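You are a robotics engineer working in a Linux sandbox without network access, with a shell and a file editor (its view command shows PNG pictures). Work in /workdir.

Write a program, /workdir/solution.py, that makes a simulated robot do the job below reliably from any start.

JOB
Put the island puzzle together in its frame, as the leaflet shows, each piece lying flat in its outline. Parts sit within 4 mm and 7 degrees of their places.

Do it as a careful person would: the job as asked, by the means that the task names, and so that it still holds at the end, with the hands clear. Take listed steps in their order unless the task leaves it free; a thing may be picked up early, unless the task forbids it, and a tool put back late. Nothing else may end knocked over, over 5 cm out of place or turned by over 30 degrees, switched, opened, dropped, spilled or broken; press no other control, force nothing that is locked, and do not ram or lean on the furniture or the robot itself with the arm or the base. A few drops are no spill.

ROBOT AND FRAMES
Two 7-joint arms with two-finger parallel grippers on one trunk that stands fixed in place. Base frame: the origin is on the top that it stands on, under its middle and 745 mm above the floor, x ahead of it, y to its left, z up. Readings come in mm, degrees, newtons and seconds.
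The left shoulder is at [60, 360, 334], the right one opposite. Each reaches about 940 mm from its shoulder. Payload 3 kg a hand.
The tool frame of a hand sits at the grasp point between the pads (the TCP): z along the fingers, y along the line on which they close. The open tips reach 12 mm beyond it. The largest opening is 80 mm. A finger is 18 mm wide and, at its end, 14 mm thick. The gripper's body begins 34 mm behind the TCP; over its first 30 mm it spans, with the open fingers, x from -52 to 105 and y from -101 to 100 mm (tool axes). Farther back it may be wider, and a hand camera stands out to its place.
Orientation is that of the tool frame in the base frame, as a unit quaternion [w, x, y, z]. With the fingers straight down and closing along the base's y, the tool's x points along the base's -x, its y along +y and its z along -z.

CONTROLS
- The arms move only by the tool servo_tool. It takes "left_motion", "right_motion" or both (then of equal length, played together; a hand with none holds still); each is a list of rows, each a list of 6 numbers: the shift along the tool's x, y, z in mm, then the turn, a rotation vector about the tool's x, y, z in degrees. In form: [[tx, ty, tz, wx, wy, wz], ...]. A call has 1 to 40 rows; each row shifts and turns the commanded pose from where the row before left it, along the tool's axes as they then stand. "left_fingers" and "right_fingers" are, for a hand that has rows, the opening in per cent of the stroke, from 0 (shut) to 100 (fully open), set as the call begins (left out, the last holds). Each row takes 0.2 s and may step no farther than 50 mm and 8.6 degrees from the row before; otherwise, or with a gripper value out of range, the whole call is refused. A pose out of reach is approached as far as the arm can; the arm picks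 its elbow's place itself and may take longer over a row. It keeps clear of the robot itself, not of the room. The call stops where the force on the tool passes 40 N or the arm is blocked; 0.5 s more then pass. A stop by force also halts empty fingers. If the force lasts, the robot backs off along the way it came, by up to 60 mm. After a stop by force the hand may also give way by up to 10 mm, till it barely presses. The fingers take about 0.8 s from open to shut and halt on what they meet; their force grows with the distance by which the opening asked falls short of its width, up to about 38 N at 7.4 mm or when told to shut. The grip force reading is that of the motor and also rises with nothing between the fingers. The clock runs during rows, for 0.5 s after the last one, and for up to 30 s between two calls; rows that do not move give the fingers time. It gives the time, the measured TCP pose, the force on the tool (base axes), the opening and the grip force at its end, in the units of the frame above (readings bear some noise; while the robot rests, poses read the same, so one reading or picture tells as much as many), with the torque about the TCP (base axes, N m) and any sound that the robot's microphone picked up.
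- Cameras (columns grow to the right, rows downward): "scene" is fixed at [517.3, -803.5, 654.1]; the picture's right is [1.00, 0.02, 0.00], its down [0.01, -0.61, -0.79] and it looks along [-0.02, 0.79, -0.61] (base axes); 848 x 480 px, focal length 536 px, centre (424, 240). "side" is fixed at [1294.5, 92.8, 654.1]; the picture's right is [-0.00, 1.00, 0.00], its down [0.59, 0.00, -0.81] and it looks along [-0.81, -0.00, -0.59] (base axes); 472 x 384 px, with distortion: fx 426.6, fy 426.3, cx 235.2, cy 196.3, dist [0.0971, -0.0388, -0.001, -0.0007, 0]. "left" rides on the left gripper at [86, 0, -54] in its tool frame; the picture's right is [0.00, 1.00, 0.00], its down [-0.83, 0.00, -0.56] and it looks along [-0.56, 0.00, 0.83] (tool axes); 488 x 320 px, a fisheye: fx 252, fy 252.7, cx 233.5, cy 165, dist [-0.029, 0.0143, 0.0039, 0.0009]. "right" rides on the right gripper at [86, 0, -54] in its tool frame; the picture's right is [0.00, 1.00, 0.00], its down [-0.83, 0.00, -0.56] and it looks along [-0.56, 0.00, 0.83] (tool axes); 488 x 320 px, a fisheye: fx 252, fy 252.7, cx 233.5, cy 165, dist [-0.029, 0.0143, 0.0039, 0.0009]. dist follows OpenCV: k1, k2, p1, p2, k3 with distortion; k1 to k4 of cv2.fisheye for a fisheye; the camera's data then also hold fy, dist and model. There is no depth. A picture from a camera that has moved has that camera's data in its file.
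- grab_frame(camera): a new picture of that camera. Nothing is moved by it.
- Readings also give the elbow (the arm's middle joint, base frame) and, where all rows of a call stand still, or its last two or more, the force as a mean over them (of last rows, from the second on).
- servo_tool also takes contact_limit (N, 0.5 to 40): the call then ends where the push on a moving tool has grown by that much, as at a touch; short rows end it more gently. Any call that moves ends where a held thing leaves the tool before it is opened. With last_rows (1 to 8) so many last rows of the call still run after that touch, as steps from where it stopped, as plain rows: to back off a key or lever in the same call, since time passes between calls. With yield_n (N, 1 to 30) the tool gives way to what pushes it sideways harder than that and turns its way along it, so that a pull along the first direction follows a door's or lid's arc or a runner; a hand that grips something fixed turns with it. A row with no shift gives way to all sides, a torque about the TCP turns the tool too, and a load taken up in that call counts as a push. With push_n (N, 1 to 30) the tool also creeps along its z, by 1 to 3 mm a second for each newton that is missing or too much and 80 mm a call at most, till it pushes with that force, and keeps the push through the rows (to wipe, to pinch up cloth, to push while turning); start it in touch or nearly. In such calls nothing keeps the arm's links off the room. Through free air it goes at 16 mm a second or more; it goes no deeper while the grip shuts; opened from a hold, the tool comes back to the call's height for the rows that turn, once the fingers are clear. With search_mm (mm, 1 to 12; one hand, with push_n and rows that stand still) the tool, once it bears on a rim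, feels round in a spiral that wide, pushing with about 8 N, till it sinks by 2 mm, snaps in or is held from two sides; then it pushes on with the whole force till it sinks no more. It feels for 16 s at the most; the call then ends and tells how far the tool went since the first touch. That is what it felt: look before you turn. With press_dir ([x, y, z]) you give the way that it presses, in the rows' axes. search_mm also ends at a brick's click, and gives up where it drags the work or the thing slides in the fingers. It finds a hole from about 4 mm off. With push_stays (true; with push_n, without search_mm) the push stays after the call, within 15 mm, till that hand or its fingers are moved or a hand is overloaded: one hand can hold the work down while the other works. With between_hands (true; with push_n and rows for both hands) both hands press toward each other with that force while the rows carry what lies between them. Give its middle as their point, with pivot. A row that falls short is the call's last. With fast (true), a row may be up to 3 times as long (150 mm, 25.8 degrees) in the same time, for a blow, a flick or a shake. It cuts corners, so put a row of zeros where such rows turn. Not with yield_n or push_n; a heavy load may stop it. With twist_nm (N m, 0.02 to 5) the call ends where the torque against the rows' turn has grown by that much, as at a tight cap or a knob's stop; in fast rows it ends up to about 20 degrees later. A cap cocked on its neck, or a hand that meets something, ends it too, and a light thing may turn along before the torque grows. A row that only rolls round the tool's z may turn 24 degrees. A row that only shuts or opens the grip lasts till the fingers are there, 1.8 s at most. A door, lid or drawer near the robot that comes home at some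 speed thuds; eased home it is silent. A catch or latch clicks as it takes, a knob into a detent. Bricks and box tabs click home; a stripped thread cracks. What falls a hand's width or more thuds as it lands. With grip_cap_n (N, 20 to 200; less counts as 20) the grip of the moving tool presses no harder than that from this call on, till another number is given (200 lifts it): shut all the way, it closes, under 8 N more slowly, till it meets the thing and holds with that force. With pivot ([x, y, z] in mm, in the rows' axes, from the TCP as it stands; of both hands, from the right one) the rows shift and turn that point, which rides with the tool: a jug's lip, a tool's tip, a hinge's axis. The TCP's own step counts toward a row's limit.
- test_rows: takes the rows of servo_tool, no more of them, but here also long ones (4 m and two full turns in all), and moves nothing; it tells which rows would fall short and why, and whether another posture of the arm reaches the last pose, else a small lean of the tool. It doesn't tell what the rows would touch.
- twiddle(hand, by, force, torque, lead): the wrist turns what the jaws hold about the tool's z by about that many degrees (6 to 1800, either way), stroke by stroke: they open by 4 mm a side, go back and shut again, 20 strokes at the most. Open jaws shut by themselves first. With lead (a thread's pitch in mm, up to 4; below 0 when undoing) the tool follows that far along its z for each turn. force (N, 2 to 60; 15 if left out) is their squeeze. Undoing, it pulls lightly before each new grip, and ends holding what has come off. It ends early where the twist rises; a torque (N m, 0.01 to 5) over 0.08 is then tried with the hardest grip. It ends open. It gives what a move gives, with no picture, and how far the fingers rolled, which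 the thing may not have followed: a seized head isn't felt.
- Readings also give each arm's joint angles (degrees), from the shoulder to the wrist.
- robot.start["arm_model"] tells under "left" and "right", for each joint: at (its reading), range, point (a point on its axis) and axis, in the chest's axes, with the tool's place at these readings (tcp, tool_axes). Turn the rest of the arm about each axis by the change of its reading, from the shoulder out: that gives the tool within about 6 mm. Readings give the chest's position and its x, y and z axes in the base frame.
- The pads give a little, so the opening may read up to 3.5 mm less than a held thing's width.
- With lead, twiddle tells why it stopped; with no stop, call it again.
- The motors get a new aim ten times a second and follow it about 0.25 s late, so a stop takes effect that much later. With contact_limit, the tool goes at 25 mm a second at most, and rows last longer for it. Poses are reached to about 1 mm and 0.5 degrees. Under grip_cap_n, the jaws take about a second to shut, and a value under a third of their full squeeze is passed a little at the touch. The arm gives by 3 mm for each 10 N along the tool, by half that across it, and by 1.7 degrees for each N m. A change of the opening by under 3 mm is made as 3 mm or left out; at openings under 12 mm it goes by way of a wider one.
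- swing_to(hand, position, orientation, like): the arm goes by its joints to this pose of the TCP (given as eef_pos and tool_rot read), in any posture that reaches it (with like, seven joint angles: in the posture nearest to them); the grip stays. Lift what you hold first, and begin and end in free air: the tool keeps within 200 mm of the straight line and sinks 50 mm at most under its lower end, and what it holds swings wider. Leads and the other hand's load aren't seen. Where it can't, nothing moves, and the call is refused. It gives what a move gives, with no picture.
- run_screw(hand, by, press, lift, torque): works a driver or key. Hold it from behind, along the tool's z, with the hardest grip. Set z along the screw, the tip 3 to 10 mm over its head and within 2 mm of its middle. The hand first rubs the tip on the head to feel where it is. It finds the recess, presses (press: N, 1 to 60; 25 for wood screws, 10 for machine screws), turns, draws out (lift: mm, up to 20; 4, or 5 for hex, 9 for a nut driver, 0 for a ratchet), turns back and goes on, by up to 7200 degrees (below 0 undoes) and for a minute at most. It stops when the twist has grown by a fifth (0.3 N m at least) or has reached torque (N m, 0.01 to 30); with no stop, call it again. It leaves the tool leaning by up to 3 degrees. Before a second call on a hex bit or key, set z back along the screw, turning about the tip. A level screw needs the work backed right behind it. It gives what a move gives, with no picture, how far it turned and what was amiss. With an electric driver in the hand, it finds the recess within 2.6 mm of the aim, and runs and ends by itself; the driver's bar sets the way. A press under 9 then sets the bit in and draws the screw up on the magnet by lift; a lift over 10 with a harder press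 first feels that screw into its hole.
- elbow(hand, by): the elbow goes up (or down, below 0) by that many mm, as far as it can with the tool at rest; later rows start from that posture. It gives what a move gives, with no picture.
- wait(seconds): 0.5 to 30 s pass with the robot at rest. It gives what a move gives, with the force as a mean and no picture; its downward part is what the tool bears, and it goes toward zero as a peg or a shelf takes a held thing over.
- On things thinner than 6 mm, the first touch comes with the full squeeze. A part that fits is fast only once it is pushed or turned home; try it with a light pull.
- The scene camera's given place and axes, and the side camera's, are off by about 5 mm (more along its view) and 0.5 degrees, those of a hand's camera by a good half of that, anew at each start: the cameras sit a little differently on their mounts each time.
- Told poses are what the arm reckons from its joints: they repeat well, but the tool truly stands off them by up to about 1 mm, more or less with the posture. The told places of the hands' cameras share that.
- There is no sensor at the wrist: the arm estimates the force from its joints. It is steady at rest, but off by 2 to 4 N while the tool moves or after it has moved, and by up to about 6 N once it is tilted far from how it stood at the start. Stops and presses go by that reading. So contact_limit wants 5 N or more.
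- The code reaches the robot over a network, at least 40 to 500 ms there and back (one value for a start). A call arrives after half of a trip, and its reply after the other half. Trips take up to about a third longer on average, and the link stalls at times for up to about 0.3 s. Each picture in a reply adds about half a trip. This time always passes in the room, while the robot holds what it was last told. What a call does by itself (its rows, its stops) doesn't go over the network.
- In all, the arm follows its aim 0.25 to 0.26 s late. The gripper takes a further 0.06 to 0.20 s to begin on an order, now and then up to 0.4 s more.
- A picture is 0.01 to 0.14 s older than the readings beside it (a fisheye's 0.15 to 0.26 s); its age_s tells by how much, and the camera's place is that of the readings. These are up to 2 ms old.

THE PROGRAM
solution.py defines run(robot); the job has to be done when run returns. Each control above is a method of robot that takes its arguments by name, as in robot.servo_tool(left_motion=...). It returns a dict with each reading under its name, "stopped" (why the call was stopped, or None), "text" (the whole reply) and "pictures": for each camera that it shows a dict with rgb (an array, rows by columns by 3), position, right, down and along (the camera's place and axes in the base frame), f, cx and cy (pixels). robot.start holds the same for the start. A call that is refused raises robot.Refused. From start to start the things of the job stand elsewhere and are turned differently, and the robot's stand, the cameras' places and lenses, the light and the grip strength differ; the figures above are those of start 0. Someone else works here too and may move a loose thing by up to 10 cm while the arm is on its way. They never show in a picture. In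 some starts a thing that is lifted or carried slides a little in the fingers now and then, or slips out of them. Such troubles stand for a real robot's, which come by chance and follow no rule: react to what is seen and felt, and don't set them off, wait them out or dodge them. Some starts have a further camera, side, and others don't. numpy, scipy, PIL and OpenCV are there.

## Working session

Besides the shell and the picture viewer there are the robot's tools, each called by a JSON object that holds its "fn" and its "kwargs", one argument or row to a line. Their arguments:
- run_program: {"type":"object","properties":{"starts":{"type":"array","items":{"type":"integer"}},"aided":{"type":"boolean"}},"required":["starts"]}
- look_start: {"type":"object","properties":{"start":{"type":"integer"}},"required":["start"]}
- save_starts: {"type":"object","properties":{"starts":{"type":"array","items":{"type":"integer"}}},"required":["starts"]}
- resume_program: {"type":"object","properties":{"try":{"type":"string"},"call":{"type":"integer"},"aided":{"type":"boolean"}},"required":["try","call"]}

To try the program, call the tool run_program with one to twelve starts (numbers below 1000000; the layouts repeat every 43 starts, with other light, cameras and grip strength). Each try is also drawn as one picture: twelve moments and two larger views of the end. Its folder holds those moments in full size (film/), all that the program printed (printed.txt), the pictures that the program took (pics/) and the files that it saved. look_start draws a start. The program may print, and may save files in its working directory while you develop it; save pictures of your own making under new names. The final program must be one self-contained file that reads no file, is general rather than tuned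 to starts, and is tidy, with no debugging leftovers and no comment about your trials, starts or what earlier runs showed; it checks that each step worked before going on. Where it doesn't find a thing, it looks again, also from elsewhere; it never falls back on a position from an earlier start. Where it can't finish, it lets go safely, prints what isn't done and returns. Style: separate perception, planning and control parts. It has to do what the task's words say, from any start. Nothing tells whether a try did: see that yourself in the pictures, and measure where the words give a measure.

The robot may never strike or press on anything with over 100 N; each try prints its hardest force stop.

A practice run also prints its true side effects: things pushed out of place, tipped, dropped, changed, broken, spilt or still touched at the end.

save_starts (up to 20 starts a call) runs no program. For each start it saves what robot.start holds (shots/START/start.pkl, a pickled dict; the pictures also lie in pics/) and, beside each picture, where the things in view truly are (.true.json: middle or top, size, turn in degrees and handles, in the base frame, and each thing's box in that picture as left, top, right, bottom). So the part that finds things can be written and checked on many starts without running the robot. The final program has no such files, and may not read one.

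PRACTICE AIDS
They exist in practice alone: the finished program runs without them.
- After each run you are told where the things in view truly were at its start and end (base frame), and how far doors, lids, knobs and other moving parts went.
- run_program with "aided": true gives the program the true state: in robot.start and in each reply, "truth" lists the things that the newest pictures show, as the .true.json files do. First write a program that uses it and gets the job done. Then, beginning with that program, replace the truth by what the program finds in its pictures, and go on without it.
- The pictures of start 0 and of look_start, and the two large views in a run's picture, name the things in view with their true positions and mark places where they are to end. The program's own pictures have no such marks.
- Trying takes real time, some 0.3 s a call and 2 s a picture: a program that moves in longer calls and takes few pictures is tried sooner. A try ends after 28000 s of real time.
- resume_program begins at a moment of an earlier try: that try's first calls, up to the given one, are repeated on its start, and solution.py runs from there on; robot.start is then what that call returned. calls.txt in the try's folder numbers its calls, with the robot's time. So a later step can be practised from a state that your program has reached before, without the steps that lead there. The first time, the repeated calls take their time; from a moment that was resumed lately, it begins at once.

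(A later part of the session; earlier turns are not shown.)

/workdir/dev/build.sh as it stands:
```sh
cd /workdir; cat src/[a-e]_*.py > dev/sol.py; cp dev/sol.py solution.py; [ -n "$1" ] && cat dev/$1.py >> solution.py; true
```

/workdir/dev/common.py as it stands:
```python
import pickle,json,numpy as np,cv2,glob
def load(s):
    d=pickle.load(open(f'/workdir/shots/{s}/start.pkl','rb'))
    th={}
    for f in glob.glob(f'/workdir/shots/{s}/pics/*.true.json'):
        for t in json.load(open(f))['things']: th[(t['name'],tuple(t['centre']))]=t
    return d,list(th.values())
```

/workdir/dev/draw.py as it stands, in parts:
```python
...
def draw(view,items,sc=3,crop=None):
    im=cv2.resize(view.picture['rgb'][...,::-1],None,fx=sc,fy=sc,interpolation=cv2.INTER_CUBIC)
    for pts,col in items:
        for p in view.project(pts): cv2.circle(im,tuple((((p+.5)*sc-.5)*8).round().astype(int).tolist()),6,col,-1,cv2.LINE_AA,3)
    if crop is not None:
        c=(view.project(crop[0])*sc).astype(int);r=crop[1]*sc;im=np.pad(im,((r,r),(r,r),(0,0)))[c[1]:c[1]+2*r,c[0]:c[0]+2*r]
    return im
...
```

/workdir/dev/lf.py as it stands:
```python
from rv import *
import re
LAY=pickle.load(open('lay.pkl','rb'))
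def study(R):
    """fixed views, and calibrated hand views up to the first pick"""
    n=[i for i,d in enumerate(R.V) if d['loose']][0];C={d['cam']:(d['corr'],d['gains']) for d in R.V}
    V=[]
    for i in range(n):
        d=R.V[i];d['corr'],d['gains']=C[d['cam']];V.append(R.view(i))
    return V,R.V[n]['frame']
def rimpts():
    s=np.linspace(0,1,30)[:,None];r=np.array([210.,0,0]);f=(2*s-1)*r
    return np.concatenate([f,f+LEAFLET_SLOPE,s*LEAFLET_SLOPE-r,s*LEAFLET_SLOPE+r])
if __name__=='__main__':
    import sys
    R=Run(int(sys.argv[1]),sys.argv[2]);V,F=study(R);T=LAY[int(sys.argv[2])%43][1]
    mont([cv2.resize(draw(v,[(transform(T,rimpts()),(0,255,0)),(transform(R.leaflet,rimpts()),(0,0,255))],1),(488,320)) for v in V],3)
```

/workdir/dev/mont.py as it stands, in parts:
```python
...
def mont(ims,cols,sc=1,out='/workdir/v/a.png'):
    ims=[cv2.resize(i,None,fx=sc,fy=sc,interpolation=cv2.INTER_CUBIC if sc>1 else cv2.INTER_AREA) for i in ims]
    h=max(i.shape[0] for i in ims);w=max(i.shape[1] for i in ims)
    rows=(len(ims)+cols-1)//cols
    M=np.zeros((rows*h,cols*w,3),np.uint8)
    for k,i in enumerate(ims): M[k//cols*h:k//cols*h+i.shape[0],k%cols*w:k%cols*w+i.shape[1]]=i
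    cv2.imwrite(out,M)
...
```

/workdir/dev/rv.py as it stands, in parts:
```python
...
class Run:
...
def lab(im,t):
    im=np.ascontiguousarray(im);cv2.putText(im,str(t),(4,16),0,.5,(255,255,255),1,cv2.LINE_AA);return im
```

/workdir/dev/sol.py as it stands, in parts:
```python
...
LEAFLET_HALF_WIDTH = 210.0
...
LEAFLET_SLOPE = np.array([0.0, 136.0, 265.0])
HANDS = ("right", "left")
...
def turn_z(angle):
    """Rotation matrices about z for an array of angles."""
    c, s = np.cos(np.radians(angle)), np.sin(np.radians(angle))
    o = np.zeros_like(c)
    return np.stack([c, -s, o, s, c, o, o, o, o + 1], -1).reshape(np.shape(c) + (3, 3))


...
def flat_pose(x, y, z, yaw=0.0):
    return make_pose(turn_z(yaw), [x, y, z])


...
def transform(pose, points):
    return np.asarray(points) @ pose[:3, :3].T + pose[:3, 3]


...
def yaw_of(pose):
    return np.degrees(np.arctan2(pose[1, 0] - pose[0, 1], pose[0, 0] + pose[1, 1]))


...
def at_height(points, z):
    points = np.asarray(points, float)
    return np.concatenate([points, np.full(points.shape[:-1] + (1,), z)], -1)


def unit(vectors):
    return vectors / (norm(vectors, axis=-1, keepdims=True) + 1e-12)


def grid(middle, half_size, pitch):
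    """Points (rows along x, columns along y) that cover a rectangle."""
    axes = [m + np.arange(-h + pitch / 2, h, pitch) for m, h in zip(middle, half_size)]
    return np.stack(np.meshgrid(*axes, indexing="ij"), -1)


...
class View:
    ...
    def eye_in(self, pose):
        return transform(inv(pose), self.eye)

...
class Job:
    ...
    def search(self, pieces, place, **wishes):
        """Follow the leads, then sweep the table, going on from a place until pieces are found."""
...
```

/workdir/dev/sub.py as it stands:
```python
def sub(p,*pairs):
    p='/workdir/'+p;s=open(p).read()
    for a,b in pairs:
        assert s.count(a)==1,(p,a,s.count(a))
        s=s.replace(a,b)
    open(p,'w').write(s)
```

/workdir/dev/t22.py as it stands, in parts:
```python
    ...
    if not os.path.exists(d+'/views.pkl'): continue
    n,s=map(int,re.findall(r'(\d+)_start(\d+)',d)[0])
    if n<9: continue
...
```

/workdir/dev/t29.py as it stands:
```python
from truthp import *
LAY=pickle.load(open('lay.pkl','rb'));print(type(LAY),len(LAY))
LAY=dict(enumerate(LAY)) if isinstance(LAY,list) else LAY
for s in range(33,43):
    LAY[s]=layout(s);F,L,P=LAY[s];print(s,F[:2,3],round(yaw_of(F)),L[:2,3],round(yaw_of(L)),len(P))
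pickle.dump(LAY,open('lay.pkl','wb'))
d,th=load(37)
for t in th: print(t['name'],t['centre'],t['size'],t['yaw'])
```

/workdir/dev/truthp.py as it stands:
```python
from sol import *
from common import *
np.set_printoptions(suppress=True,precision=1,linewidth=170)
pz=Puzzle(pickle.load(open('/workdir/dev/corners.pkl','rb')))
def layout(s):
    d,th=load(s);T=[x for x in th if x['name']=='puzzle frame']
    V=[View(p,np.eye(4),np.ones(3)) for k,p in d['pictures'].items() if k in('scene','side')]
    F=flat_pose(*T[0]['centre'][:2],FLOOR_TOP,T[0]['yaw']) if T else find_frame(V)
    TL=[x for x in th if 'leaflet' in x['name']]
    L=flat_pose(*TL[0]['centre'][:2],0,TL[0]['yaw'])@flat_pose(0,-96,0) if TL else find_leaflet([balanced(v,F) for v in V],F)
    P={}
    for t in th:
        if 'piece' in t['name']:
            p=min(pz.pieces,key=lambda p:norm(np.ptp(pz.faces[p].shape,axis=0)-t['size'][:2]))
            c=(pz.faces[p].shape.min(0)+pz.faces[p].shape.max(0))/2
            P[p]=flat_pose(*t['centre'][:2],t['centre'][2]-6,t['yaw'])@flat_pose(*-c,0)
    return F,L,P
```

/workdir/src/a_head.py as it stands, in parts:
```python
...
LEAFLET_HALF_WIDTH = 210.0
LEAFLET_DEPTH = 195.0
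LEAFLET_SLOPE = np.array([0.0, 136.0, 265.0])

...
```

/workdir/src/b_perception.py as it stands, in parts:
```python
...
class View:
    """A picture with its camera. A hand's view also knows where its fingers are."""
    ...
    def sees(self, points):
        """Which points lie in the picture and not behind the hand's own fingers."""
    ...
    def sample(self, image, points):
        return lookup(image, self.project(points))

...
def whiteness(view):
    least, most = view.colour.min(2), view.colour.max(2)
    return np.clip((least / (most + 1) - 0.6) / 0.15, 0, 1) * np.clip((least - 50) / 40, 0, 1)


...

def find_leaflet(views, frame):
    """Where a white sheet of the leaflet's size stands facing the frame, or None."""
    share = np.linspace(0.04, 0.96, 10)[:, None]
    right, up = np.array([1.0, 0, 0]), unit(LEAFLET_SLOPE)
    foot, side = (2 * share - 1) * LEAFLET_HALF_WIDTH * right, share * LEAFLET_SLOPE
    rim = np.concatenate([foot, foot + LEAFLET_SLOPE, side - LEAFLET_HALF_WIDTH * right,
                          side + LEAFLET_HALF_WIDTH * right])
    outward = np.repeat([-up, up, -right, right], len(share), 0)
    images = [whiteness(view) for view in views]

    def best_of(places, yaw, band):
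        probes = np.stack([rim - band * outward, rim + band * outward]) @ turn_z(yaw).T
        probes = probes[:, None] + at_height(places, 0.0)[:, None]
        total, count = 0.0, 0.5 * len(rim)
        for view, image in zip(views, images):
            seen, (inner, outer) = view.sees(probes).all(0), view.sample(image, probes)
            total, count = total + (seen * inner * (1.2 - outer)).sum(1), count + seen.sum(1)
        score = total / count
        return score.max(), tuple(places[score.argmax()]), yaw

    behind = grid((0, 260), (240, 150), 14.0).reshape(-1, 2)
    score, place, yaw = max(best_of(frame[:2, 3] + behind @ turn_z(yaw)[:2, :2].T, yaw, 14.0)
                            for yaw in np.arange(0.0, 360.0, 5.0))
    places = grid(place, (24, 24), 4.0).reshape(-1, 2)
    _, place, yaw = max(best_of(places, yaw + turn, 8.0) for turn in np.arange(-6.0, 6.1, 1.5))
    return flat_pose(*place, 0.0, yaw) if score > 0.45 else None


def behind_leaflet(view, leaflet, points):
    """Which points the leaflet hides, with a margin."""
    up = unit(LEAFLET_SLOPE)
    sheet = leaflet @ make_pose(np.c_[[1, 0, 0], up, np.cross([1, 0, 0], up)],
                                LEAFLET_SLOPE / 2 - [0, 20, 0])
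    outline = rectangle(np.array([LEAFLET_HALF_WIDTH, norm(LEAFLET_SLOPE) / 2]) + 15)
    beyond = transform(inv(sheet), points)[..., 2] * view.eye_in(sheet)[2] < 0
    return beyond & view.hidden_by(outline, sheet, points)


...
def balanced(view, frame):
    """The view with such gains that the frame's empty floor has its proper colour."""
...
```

```bash
cd /workdir/dev && export OMP_NUM_THREADS=1 OPENBLAS_NUM_THREADS=1 && python3 - <<'E'
from sub import sub
s=open('../src/b_perception.py').read()
a=s.index('def find_leaflet');b=s.index('def behind_leaflet')
new='''def likeliest_sheet(views, stands, band):
    """The score and the pose of the best white edge of the leaflet's size at (places, yaw) pairs.

    The edge is probed a band's width inside and outside.
    """
    share = np.linspace(0.04, 0.96, 10)[:, None]
    right, up = np.array([1.0, 0, 0]), unit(LEAFLET_SLOPE)
    foot, side = (2 * share - 1) * LEAFLET_HALF_WIDTH * right, share * LEAFLET_SLOPE
    rim = np.concatenate([foot, foot + LEAFLET_SLOPE, side - LEAFLET_HALF_WIDTH * right,
                          side + LEAFLET_HALF_WIDTH * right])
    outward = np.repeat([-up, up, -right, right], len(share), 0)
    images, found = [whiteness(view) for view in views], []
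    for places, yaw in stands:
        places = at_height(places, 0.0).reshape(-1, 3)
        probes = np.stack([rim - band * outward, rim + band * outward]) @ turn_z(yaw).T
        probes = probes[:, None] + places[:, None]
        total, count = 0.0, 0.5 * len(rim)
        for view, image in zip(views, images):
            seen, (inner, outer) = view.sees(probes).all(0), view.sample(image, probes)
            total, count = total + (seen * inner * (1.2 - outer)).sum(1), count + seen.sum(1)
        score = total / count
        found.append((score.max(), flat_pose(*places[score.argmax()], yaw)))
    return max(found, key=lambda pair: pair[0])


def refine_leaflet(views, leaflet, pitches=(5.0, 1.5)):
    for pitch in pitches:
        places = grid(leaflet[:2, 3], (8.5 * pitch, 8.5 * pitch), pitch)
        yaws = yaw_of(leaflet) + pitch / 4 * np.arange(-5, 6)
        _, leaflet = likeliest_sheet(views, product([places], yaws), pitch + 1)
    return leaflet


def find_leaflet(views, frame):
    """Where a white sheet of the leaflet's size stands facing the frame, or None."""
    behind = grid((0, 260), (240, 150), 14.0)
    stands = [(frame[:2, 3] + behind @ turn_z(yaw)[:2, :2].T, yaw) for yaw in range(0, 360, 5)]
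    score, leaflet = likeliest_sheet(views, stands, 14.0)
    return refine_leaflet(views, leaflet, [5.0]) if score > 0.45 else None


'''
open('../src/b_perception.py','w').write(s[:a]+new+s[b:])
E
cd .. && sh dev/build.sh && cd dev && cat > t32.py <<'E'
from lf import *
from multiprocessing import Pool
import sys
sys.path.append('../bak');import solution_016 as old
NT=[1, 3, 5, 7, 9, 11, 13, 14, 18, 21, 22, 23, 25, 28, 29, 34, 36, 40, 41]
def one(f):
    n,s=map(int,re.search(r'(\d+)_start(\d+)',f).groups());R=Run(n,s);V,F=study(R);T=LAY[s%43][1]@flat_pose(0,4,0)
    H=[v for v in V if v.tool is not None];k=len(V)-len(H);t=time.time()
    if s%43 in NT: T=refine_leaflet(H,R.leaflet)
    c=np.array([[-210,136,265],[210,136,265]]);e=lambda L:None if L is None else (transform(inv(T)@L,c)-c)[:,:2].ravel()[[0,1,3]].round()
    V0=[balanced(v,F) for v in V[:k]]+[balanced(View(H[0].picture,np.eye(4),np.ones(3),H[0].tool,80),F)]
    L=find_leaflet(V0,F)
    return f'{s:5d} {"*" if s%43 in NT else " "} fixed old {e(old.find_leaflet(V0[:-1],F))} new {e(find_leaflet(V0[:-1],F))} | old {e(R.leaflet)} new {e(L)} | sight {e(refine_leaflet(H[1:],L))} all {e(refine_leaflet(V0+H[1:],L))}'
if __name__=='__main__':
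    with Pool(2) as p:
        for r in p.imap(one,sorted(glob.glob('/workdir/runs/01[2-5]_*/views.pkl'))): print(re.sub(' +',' ',r.replace('.','')),flush=True)
E
time python3 t32.py
```

```text
 141 fixed old [ 9 11 4] new [11 12 5] | old [10 9 1] new [11 12 5] | sight [ 3 2 -1] all [16 8 -4]
 188 fixed old [-16 18 11] new [-12 17 10] | old [-16 17 10] new [-12 17 10] | sight [2 2 0] all [-2 -1 1]
 234 fixed old [-4 11 7] new [-6 8 10] | old [-5 5 9] new [-6 6 7] | sight [4 1 3] all [-4 3 5]
 265 * fixed old [11 4 1] new [10 7 -1] | old [10 4 -3] new [9 1 2] | sight [ 0 1 -1] all [ 2 0 -2]
 310 * fixed old [8 5 2] new [10 12 -0] | old [ 2 1 -2] new [ 2 3 -0] | sight [-1 1 1] all [-2 2 -1]
 355 * fixed old [-6 13 4] new [-3 12 7] | old [-2 6 -3] new [-4 7 2] | sight [ 0 2 -1] all [-2 3 0]
 4 fixed old [ 4 16 13] new [ 3 18 16] | old [ 3 23 8] new [ 3 18 16] | sight [1 0 1] all [ 8 17 12]
 400 * fixed old [-14 7 3] new [-13 7 5] | old [-7 8 4] new [-6 7 5] | sight [0 0 2] all [0 1 2]
 44 * fixed old [-4 -5 -2] new [-8 -5 3] | old [-4 -5 -2] new [-5 -1 -2] | sight [-2 1 -0] all [-6 1 -1]
 61 * fixed old [-11 -1 3] new [-12 -3 7] | old [-5 1 1] new [-6 -1 8] | sight [ 2 1 -1] all [ 1 3 -2]
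 75 fixed old [-0 -6 -6] new [-15 2 8] | old [-2 -8 -8] new [ 6 -3 -7] | sight [-3 0 0] all [ 5 1 -0]
 92 fixed old None new None | old [-9 3 11] new [-9 2 9] | sight [2 2 1] all [-6 2 -0]
 487 * fixed old [10 9 11] new [ 6 14 14] | old [ 7 13 3] new [ 8 14 5] | sight [-3 2 -1] all [ 9 13 7]
 531 fixed old [-15 20 9] new [-15 19 16] | old [-12 11 14] new [-13 15 12] | sight [-7 2 0] all [-18 3 2]
 576 fixed old [-20 -5 13] new [-23 -13 18] | old [-9 0 -3] new [-9 1 -4] | sight [-2 0 1] all [-4 -1 -1]
 622 fixed old [ 8 27 16] new [ 5 21 17] | old [10 30 19] new [17 41 28] | sight [-3 -1 1] all [-3 1 1]
 666 * fixed old [8 0 3] new [3 6 5] | old [4 2 5] new [3 1 0] | sight [-2 1 -0] all [5 1 0]
 710 * fixed old [-0 1 -7] new [ 3 3 -2] | old [ 2 -4 0] new [ 2 -0 -6] | sight [-2 0 3] all [ 2 1 -1]
 754 * fixed old [10 2 4] new [9 6 7] | old [4 5 7] new [4 6 7] | sight [-0 -0 1] all [-0 0 1]
 798 fixed old [-6 -7 4] new [-3 -4 5] | old [-4 -6 5] new [-3 -4 5] | sight [-13 -3 1] all [-4 -5 1]
 842 * fixed old [ 2 10 9] new [5 5 2] | old [ 1 -4 -2] new [ 2 -5 1] | sight [-1 0 1] all [ 4 -1 3]
 886 fixed old [-5 9 13] new [-6 10 12] | old [-1 7 10] new [-2 7 8] | sight [ 3 -0 1] all [3 0 2]
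 931 * fixed old [ 7 12 14] new [ 9 15 8] | old [ 6 14 5] new [8 6 8] | sight [ 1 -3 2] all [3 7 0]
 975 * fixed old [-9 21 18] new [-6 13 7] | old [-4 5 5] new [-4 3 7] | sight [-2 1 -1] all [-3 2 2]
 1034 fixed old [-0 -1 3] new [ 3 -1 5] | old [ 0 -2 1] new [ 3 -1 5] | sight [-3 1 1] all [ 1 -1 2]
 1106 fixed old [ 1 1 12] new [15 -6 20] | old [-1 -4 -7] new [12 -8 18] | sight [-3 -0 -2] all [-4 0 0]
 1142 fixed old [16 -0 11] new [22 7 16] | old [-1 0 11] new [21 8 8] | sight [23 -2 5] all [19 3 6]
 1178 fixed old [-2 -1 -1] new [-6 -5 -1] | old [-5 -0 -4] new [-2 -4 -0] | sight [-2 -1 3] all [-2 -3 1]
 1216 fixed old [ 6 -0 -8] new [ 7 1 -6] | old [4 0 4] new [3 2 4] | sight [ 4 1 -0] all [ 3 6 -3]
 1248 * fixed old [-6 1 0] new [-8 -1 2] | old [-5 -2 5] new [-5 -3 0] | sight [-2 0 0] all [-3 0 0]
 1292 fixed old [-5 7 10] new [-6 5 10] | old [-4 -8 7] new [-5 -2 3] | sight [ 2 -2 0] all [-3 -1 1]
 1395 fixed old [-10 -2 12] new [-11 -1 10] | old [-5 -1 3] new [-9 4 5] | sight [4 3 3] all [-4 0 5]
 1426 * fixed old [-8 4 10] new [-8 3 5] | old [-1 5 -0] new [-7 4 6] | sight [-2 0 2] all [-2 1 -0]
real	5m3.509s
user	7m49.971s
sys	0m1.258s
```

```bash
cd /workdir/dev && export OMP_NUM_THREADS=1 OPENBLAS_NUM_THREADS=1 && cat > t34.py <<'E'
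from lf import *
NT=[1, 3, 5, 7, 9, 11, 13, 14, 18, 21, 22, 23, 25, 28, 29, 34, 36, 40, 41]
out=[]
for f in sorted(glob.glob('/workdir/runs/01[1-5]_*/views.pkl')):
    n,s=map(int,re.search(r'(\d+)_start(\d+)',f).groups())
    if s%43 in NT: continue
    R=Run(n,s);T=LAY[s%43][1];top=transform(T,[[-210,136,265],[210,136,265]])
    for i,d in enumerate(R.V):
        if d['loose'] and d['cam'] in HANDS:
            v=R.view(i)
            for k,p in enumerate(top):
                if v.sees(p): out.append((norm(v.eye-p),n,s,i,k))
out.sort();print(len(out));ims=[];done=set()
for dist,n,s,i,k in out:
    if (n,s) in done: continue
    done.add((n,s));v=Run(n,s).view(i);T=LAY[s%43][1];p=transform(T,[[-210,136,265],[210,136,265]])[k]
    ims.append(lab(draw(v,[(transform(T,rimpts()),(0,255,0)),(transform(T@flat_pose(0,4,0),rimpts()),(0,0,255))],3,(p,70)),f'{s} {(v.eye_in(T)).round()}'))
    if len(ims)==9: break
mont(ims,3)
E
python3 t34.py
```

```text
0Traceback (most recent call last):
  File "/workdir/dev/t34.py", line 19, in <module>
    mont(ims,3)
    ~~~~^^^^^^^
  File "/workdir/dev/mont.py", line 4, in mont
    h=max(i.shape[0] for i in ims);w=max(i.shape[1] for i in ims)
ValueError: max() iterable argument is empty
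```

View /workdir/v/a.png

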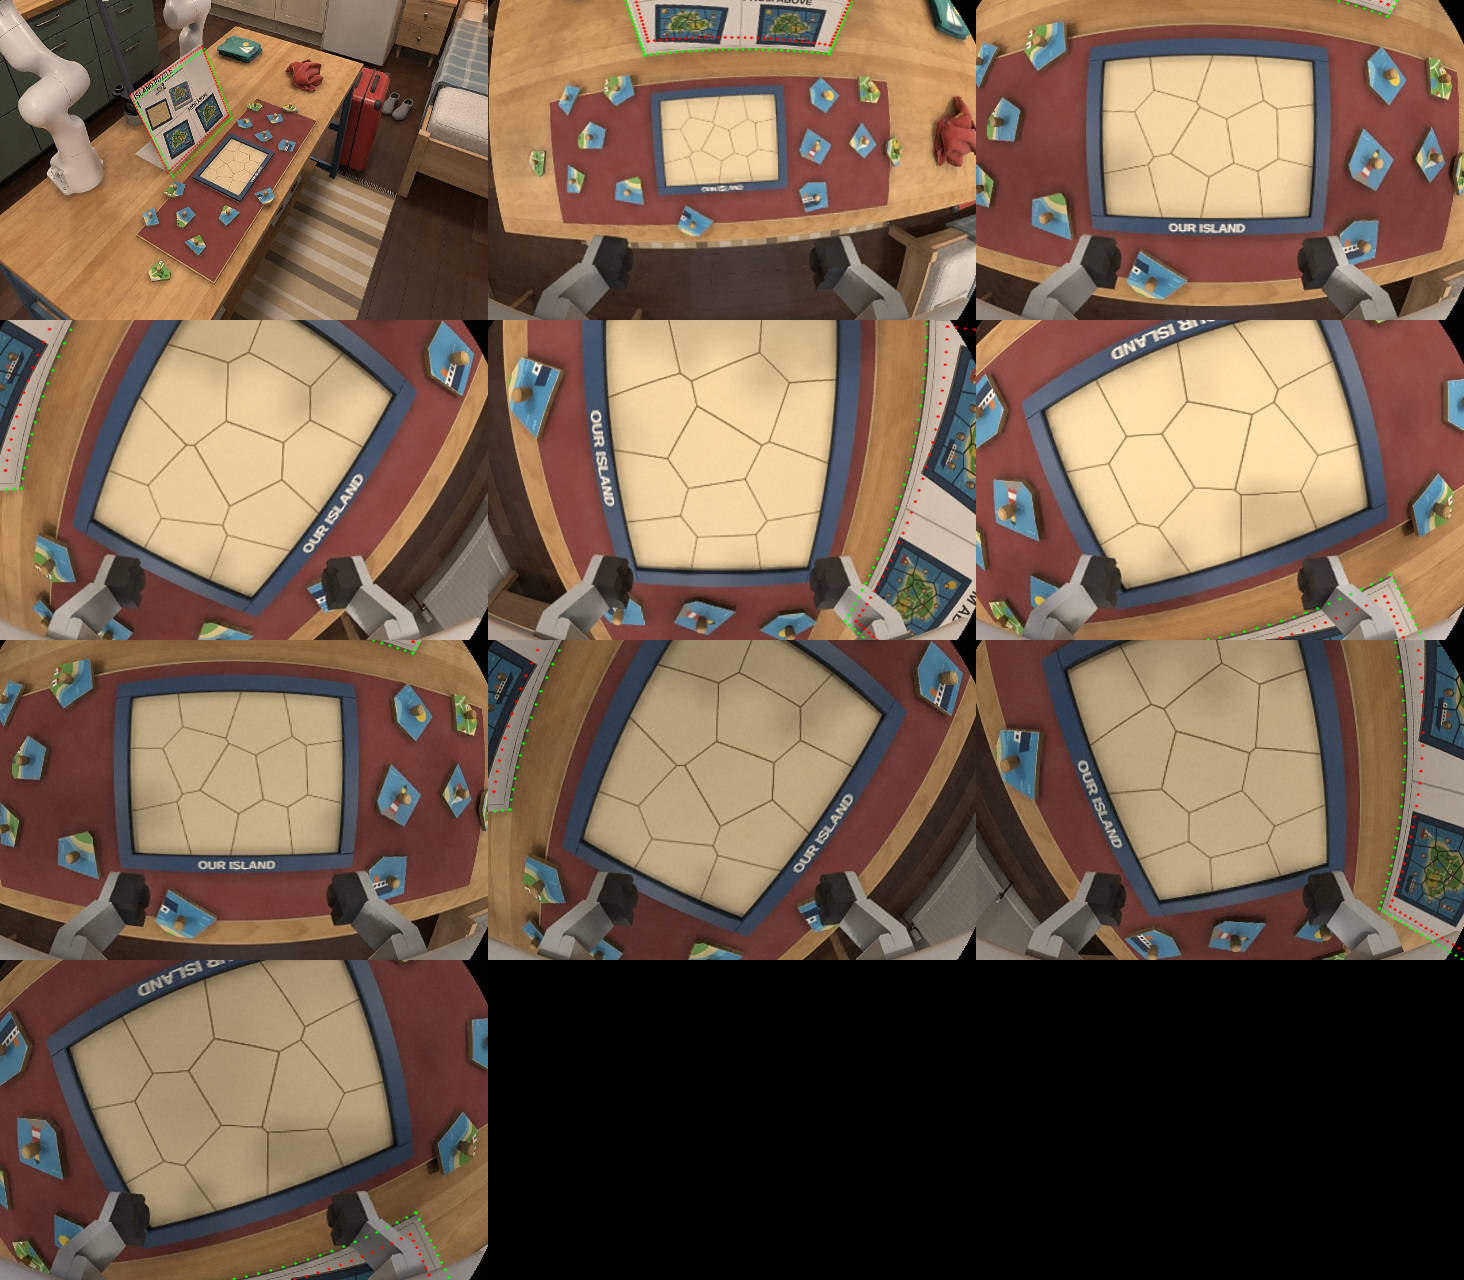

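```bash
cd /workdir/dev && export OMP_NUM_THREADS=1 OPENBLAS_NUM_THREADS=1 && cat > t34.py <<'E'
from lf import *
from common import load
NT=[1, 3, 5, 7, 9, 11, 13, 14, 18, 21, 22, 23, 25, 28, 29, 34, 36, 40, 41]
rows=[]
for s in range(43):
    if s in NT: continue
    d,_=load(s);T=LAY[s][1]
    for k,p in d['pictures'].items():
        v=View(p,np.eye(4),np.ones(3));e=v.eye_in(T)-LEAFLET_SLOPE;e[0]=0;e=unit(e);n=np.array([0,e[2],-e[1]]);n*=np.sign(n@LEAFLET_SLOPE)
        o=np.arange(-14,14.1,.5);P=transform(T,np.linspace(-200,200,60)[:,None,None]*[1,0,0]+LEAFLET_SLOPE+o[:,None]*n)
        ok=v.sees(P).all(1)
        if ok.sum()<15: continue
        g=np.median(norm(np.gradient(v.sample(v.colour,P[ok]),axis=1),axis=2),0)
        rows.append((round(np.degrees(np.arctan2(n[1],n[2]))),k,float(o[g.argmax()]),s))
rows.sort();print(*[f'{a}{k[:2]}:{o}' for a,k,o,s in rows])
A=np.radians([r[0] for r in rows]);print(least_squares(lambda x:np.sin(A)*x[0]+np.cos(A)*x[1]-[r[2] for r in rows],[0,0],loss='soft_l1',f_scale=3).x)
E
python3 t34.py
```

```text
22sc:13.0 23sc:7.5 23sc:7.5 23si:1.0 23si:9.5 24si:13.0 25si:13.0 27sc:0.0 27sc:9.0 29sc:9.0 29sc:14.0 29si:1.5 29si:10.0 31sc:4.5 31si:14.0 31si:14.0 32sc:-11.0 32sc:-2.5 32sc:11.0 34sc:10.0 34si:12.0 35si:14.0 36sc:11.0 36si:14.0 37sc:-3.5 37sc:3.0 37sc:4.5 37si:-7.0 37si:2.0 38si:11.5 40sc:-14.0 40si:-11.0 41si:10.5 41si:13.5 45si:8.0 46sc:-10.5 46si:4.5 47si:13.5 48si:11.0 49sc:2.0 50sc:-8.0 50si:-9.5 51si:8.0 54sc:2.0 67sc:9.0 71sc:-6.0 90le:-4.5 100si:14.0
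[-3.34 11.26]
```

```bash
cd /workdir/dev && export OMP_NUM_THREADS=1 OPENBLAS_NUM_THREADS=1 && cat > t34.py <<'E'
from lf import *
from common import load
NT=[1, 3, 5, 7, 9, 11, 13, 14, 18, 21, 22, 23, 25, 28, 29, 34, 36, 40, 41]
rows=[]
for s in range(43):
    if s in NT: continue
    d,_=load(s);T=LAY[s][1]
    for k,p in d['pictures'].items():
        v=View(p,np.eye(4),np.ones(3));P=transform(T,rimpts());ok=v.sees(P)
        if k in HANDS and ok.any(): rows.append((-P[ok,2].max(),s,k))
rows.sort();ims=[]
for z,s,k in rows[:4]:
    v=View(load(s)[0]['pictures'][k],np.eye(4),np.ones(3));ims.append(lab(draw(v,[(transform(LAY[s][1],rimpts()),(0,255,0))],1),(s,k)))
for s in (0,2,8,37):
  for k in ('scene','side'):
    p=load(s)[0]['pictures'].get(k)
    if p: v=View(p,np.eye(4),np.ones(3));T=LAY[s][1];ims.append(lab(draw(v,[(transform(T,rimpts()),(0,255,0))],2,(transform(T,LEAFLET_SLOPE/2),110)),(s,k)))
mont(ims,4,.8)
E
python3 t34.py
```

```text
(no output)
```

View /workdir/v/a.png

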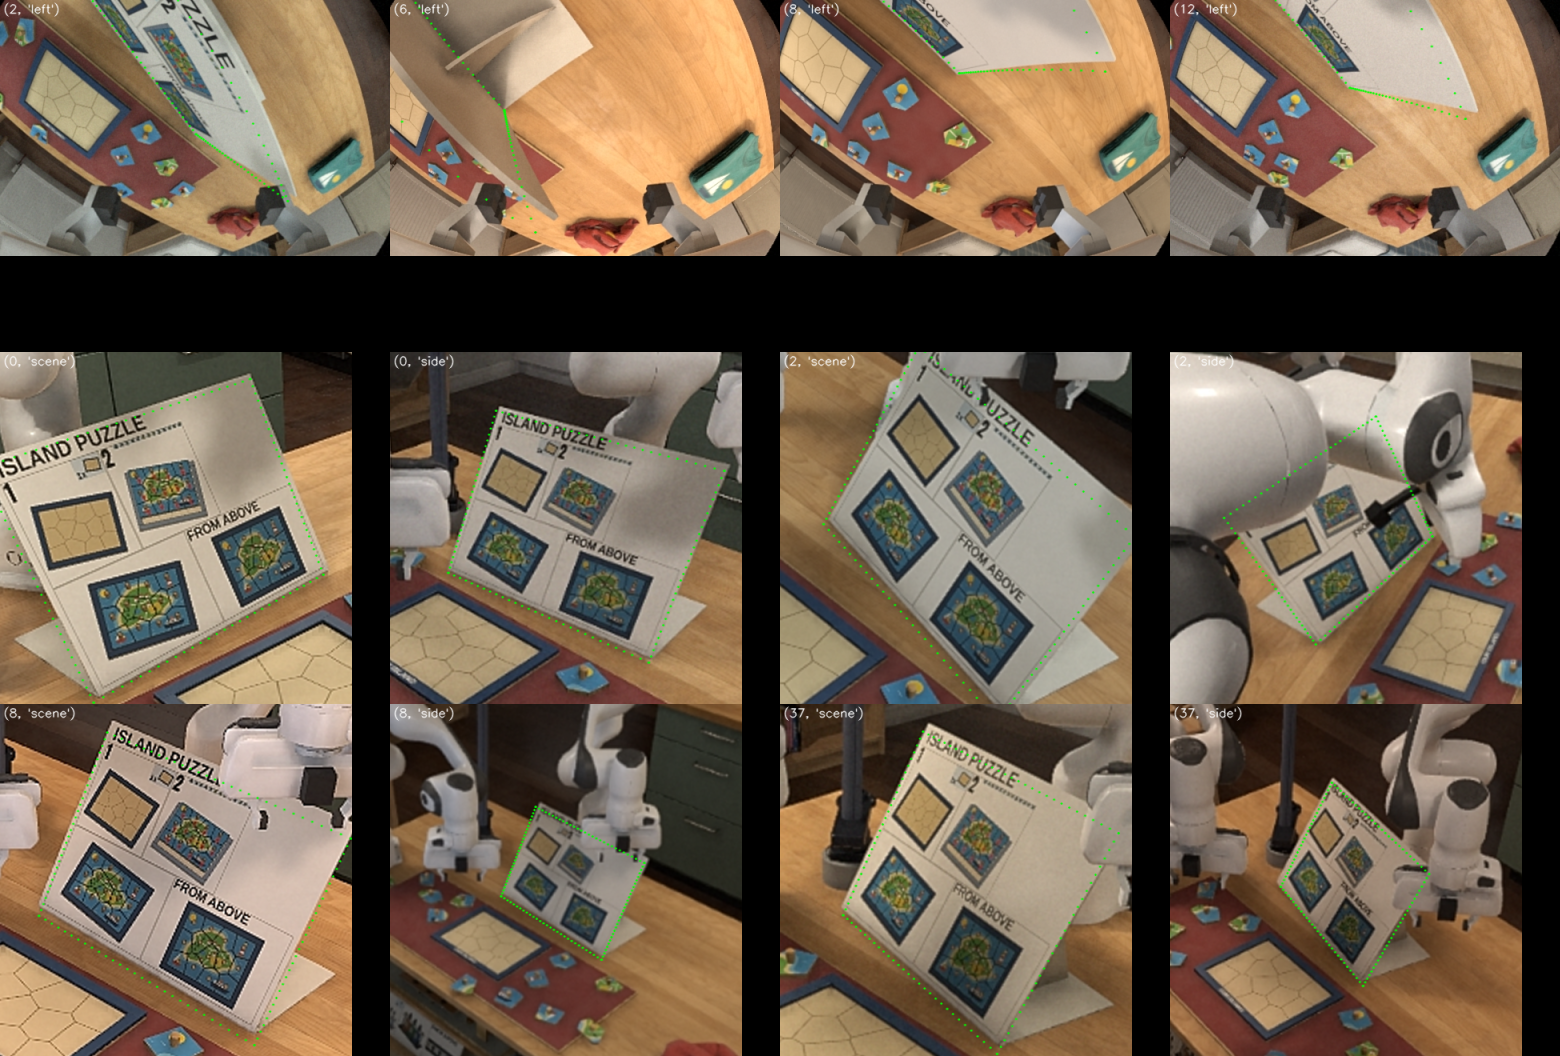

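```bash
cd /workdir/dev && export OMP_NUM_THREADS=1 OPENBLAS_NUM_THREADS=1 && cat > t34.py <<'E'
from lf import *
from common import load
NT=[1, 3, 5, 7, 9, 11, 13, 14, 18, 21, 22, 23, 25, 28, 29, 34, 36, 40, 41]
rows=[]
for s in range(43):
    if s in NT: continue
    d,_=load(s);T=LAY[s][1]
    for k,p in d['pictures'].items():
        v=View(p,np.eye(4),np.ones(3));P=transform(T,rimpts());ok=v.sees(P)
        if k in HANDS and ok.any(): rows.append((-P[ok,2].max(),s,k))
rows.sort();ims=[]
for z,s,k in rows[:9]:
    v=View(load(s)[0]['pictures'][k],np.eye(4),np.ones(3))
    ims.append(lab(draw(v,[(transform(LAY[s][1],np.linspace([-210,y,265],[210,y,265],200)),c) for y,c in((140,(0,255,0)),(150,(0,0,255)),(160,(255,0,0)))],1),(s,k,v.eye_in(LAY[s][1]).round().tolist())))
mont(ims,3,1)
E
python3 t34.py
```

```text
(no output)
```

View /workdir/v/a.png

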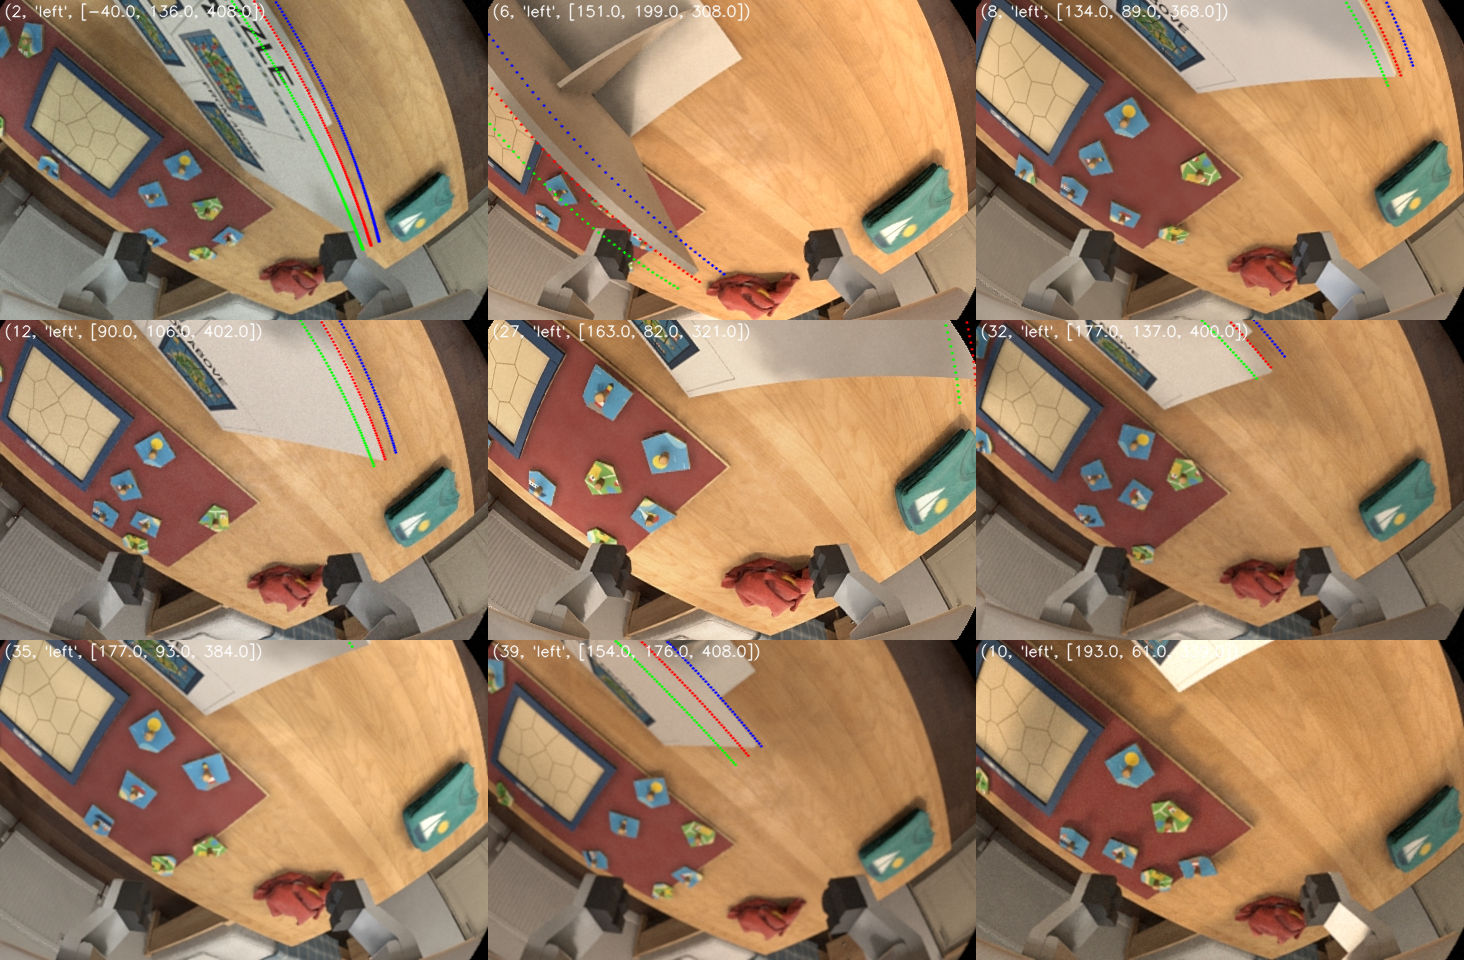

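```bash
cd /workdir/dev && export OMP_NUM_THREADS=1 OPENBLAS_NUM_THREADS=1 && python3 - <<'E'
from sub import sub
sub('src/a_head.py',('LEAFLET_DEPTH = 195.0','LEAFLET_DEPTH = 190.0'),('136.0, 265.0','148.0, 265.0'))
sub('dev/truthp.py',('flat_pose(0,-96,0)','flat_pose(0,-92,0)'))
sub('src/b_perception.py',('''def refine_leaflet(views, leaflet, pitches=(5.0, 1.5)):
    for pitch in pitches:
''','''def refine_leaflet(views, leaflet, pitches_and_bands=((5.0, 5.0), (1.5, 2.5))):
    for pitch, band in pitches_and_bands:
'''),('product([places], yaws), pitch + 1)','product([places], yaws), band)'),('leaflet, [5.0]) if','leaflet, [(4.0, 8.0)]) if'))
sub('dev/t32.py',('@flat_pose(0,4,0)',''),('''fixed old {e(old.find_leaflet(V0[:-1],F))} new {e(find_leaflet(V0[:-1],F))} | old {e(R.leaflet)} new {e(L)} | sight {e(refine_leaflet(H[1:],L))} all {e(refine_leaflet(V0+H[1:],L))}''','''fixed {e(find_leaflet(V0[:-1],F))} | old {e(R.leaflet)} new {e(L)} | refined {e(refine_leaflet(H,L))}'''))
sub('dev/t29.py',('range(33,43)','range(43)'))
E
cd .. && sh dev/build.sh && cd dev && python3 t29.py >/dev/null; time python3 t32.py
```

```text
 141 fixed [11 2 2] | old [10 9 1] new [ 4 7 -0] | refined [ 0 2 -3]
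 188 fixed [-21 14 14] | old [-16 17 10] new [-9 -2 -2] | refined [-3 -0 -0]
 234 fixed [-8 3 10] | old [-5 5 9] new [-7 7 7] | refined [-1 0 0]
 265 * fixed [ 9 2 -1] | old [10 4 -3] new [ 5 2 -1] | refined [ 0 -0 -0]
 310 * fixed [ 7 -1 4] | old [ 2 1 -2] new [ 4 -2 2] | refined [-1 -0 -1]
 355 * fixed [-1 4 5] | old [-1 4 -2] new [-1 4 5] | refined [ 0 -0 -2]
 4 fixed [-4 17 10] | old [ 3 23 8] new [ 0 15 7] | refined [ 0 -0 -1]
 400 * fixed [-15 -9 -9] | old [-7 8 4] new [-7 5 5] | refined [-0 0 0]
 44 * fixed [ 0 -7 -11] | old [-4 -5 -2] new [-4 1 -4] | refined [ 0 1 -1]
 61 * fixed [-10 -14 1] | old [-5 2 2] new [-7 -4 3] | refined [ 1 0 -0]
 75 fixed [-15 -0 -8] | old [-2 -8 -8] new [ 5 -2 -10] | refined [-2 1 -2]
 92 fixed None | old [-9 3 11] new [-12 -10 5] | refined [ 1 1 -0]
 487 * fixed [ 5 13 11] | old [ 7 13 3] new [8 5 3] | refined [-1 1 -1]
 531 fixed [-14 16 8] | old [-12 11 14] new [-10 5 5] | refined [-0 2 -1]
 576 fixed [-8 2 -5] | old [-9 0 -3] new [-8 2 -5] | refined [-1 -2 -0]
 622 fixed [17 28 21] | old [10 30 19] new [14 29 15] | refined [-0 -1 0]
 666 * fixed [4 2 5] | old [4 2 5] new [ 4 -2 1] | refined [ 0 0 -1]
 710 * fixed [-1 -5 -6] | old [ 1 -5 1] new [ 1 -4 -4] | refined [-1 0 2]
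 754 * fixed [4 2 7] | old [4 6 7] new [3 6 3] | refined [-0 0 0]
 798 fixed [0 2 2] | old [-4 -6 5] new [0 2 2] | refined [-3 -2 1]
 842 * fixed [ 7 -2 1] | old [ 1 -4 -2] new [ 1 1 -3] | refined [-0 -0 1]
 886 fixed [-3 8 8] | old [-1 7 10] new [-2 4 4] | refined [ 3 -0 -0]
 931 * fixed [ 8 12 3] | old [ 5 16 5] new [ 8 12 3] | refined [-2 0 1]
 975 * fixed [-11 9 19] | old [-5 3 6] new [-1 10 5] | refined [-0 -0 1]
 1034 fixed [ 0 -1 -9] | old [ 0 -2 1] new [-2 -5 -5] | refined [2 1 1]
 1106 fixed [-8 -2 5] | old [-1 -4 -7] new [-3 -6 -6] | refined [-2 -2 -4]
 1142 fixed [17 -3 -3] | old [-1 0 11] new [14 -0 -0] | refined [-4 -1 2]
 1178 fixed [-5 -8 -1] | old [-5 -0 -4] new [-2 -5 -5] | refined [-0 -2 -2]
 1216 fixed [ 3 -1 -8] | old [4 0 4] new [ 4 -1 -9] | refined [-2 -0 -1]
 1248 * fixed [-8 -1 -2] | old [-5 -2 5] new [-4 -1 -2] | refined [-0 -0 1]
 1292 fixed [-4 -4 4] | old [-4 -8 7] new [-4 -4 4] | refined [-2 -1 1]
 1395 fixed [-11 -2 5] | old [-5 -1 3] new [-9 -5 2] | refined [-1 1 2]
 1426 * fixed [-5 4 2] | old [ 0 5 -1] new [-3 -0 5] | refined [ 0 1 -0]
real	2m5.738s
user	4m0.865s
sys	0m0.779s
```

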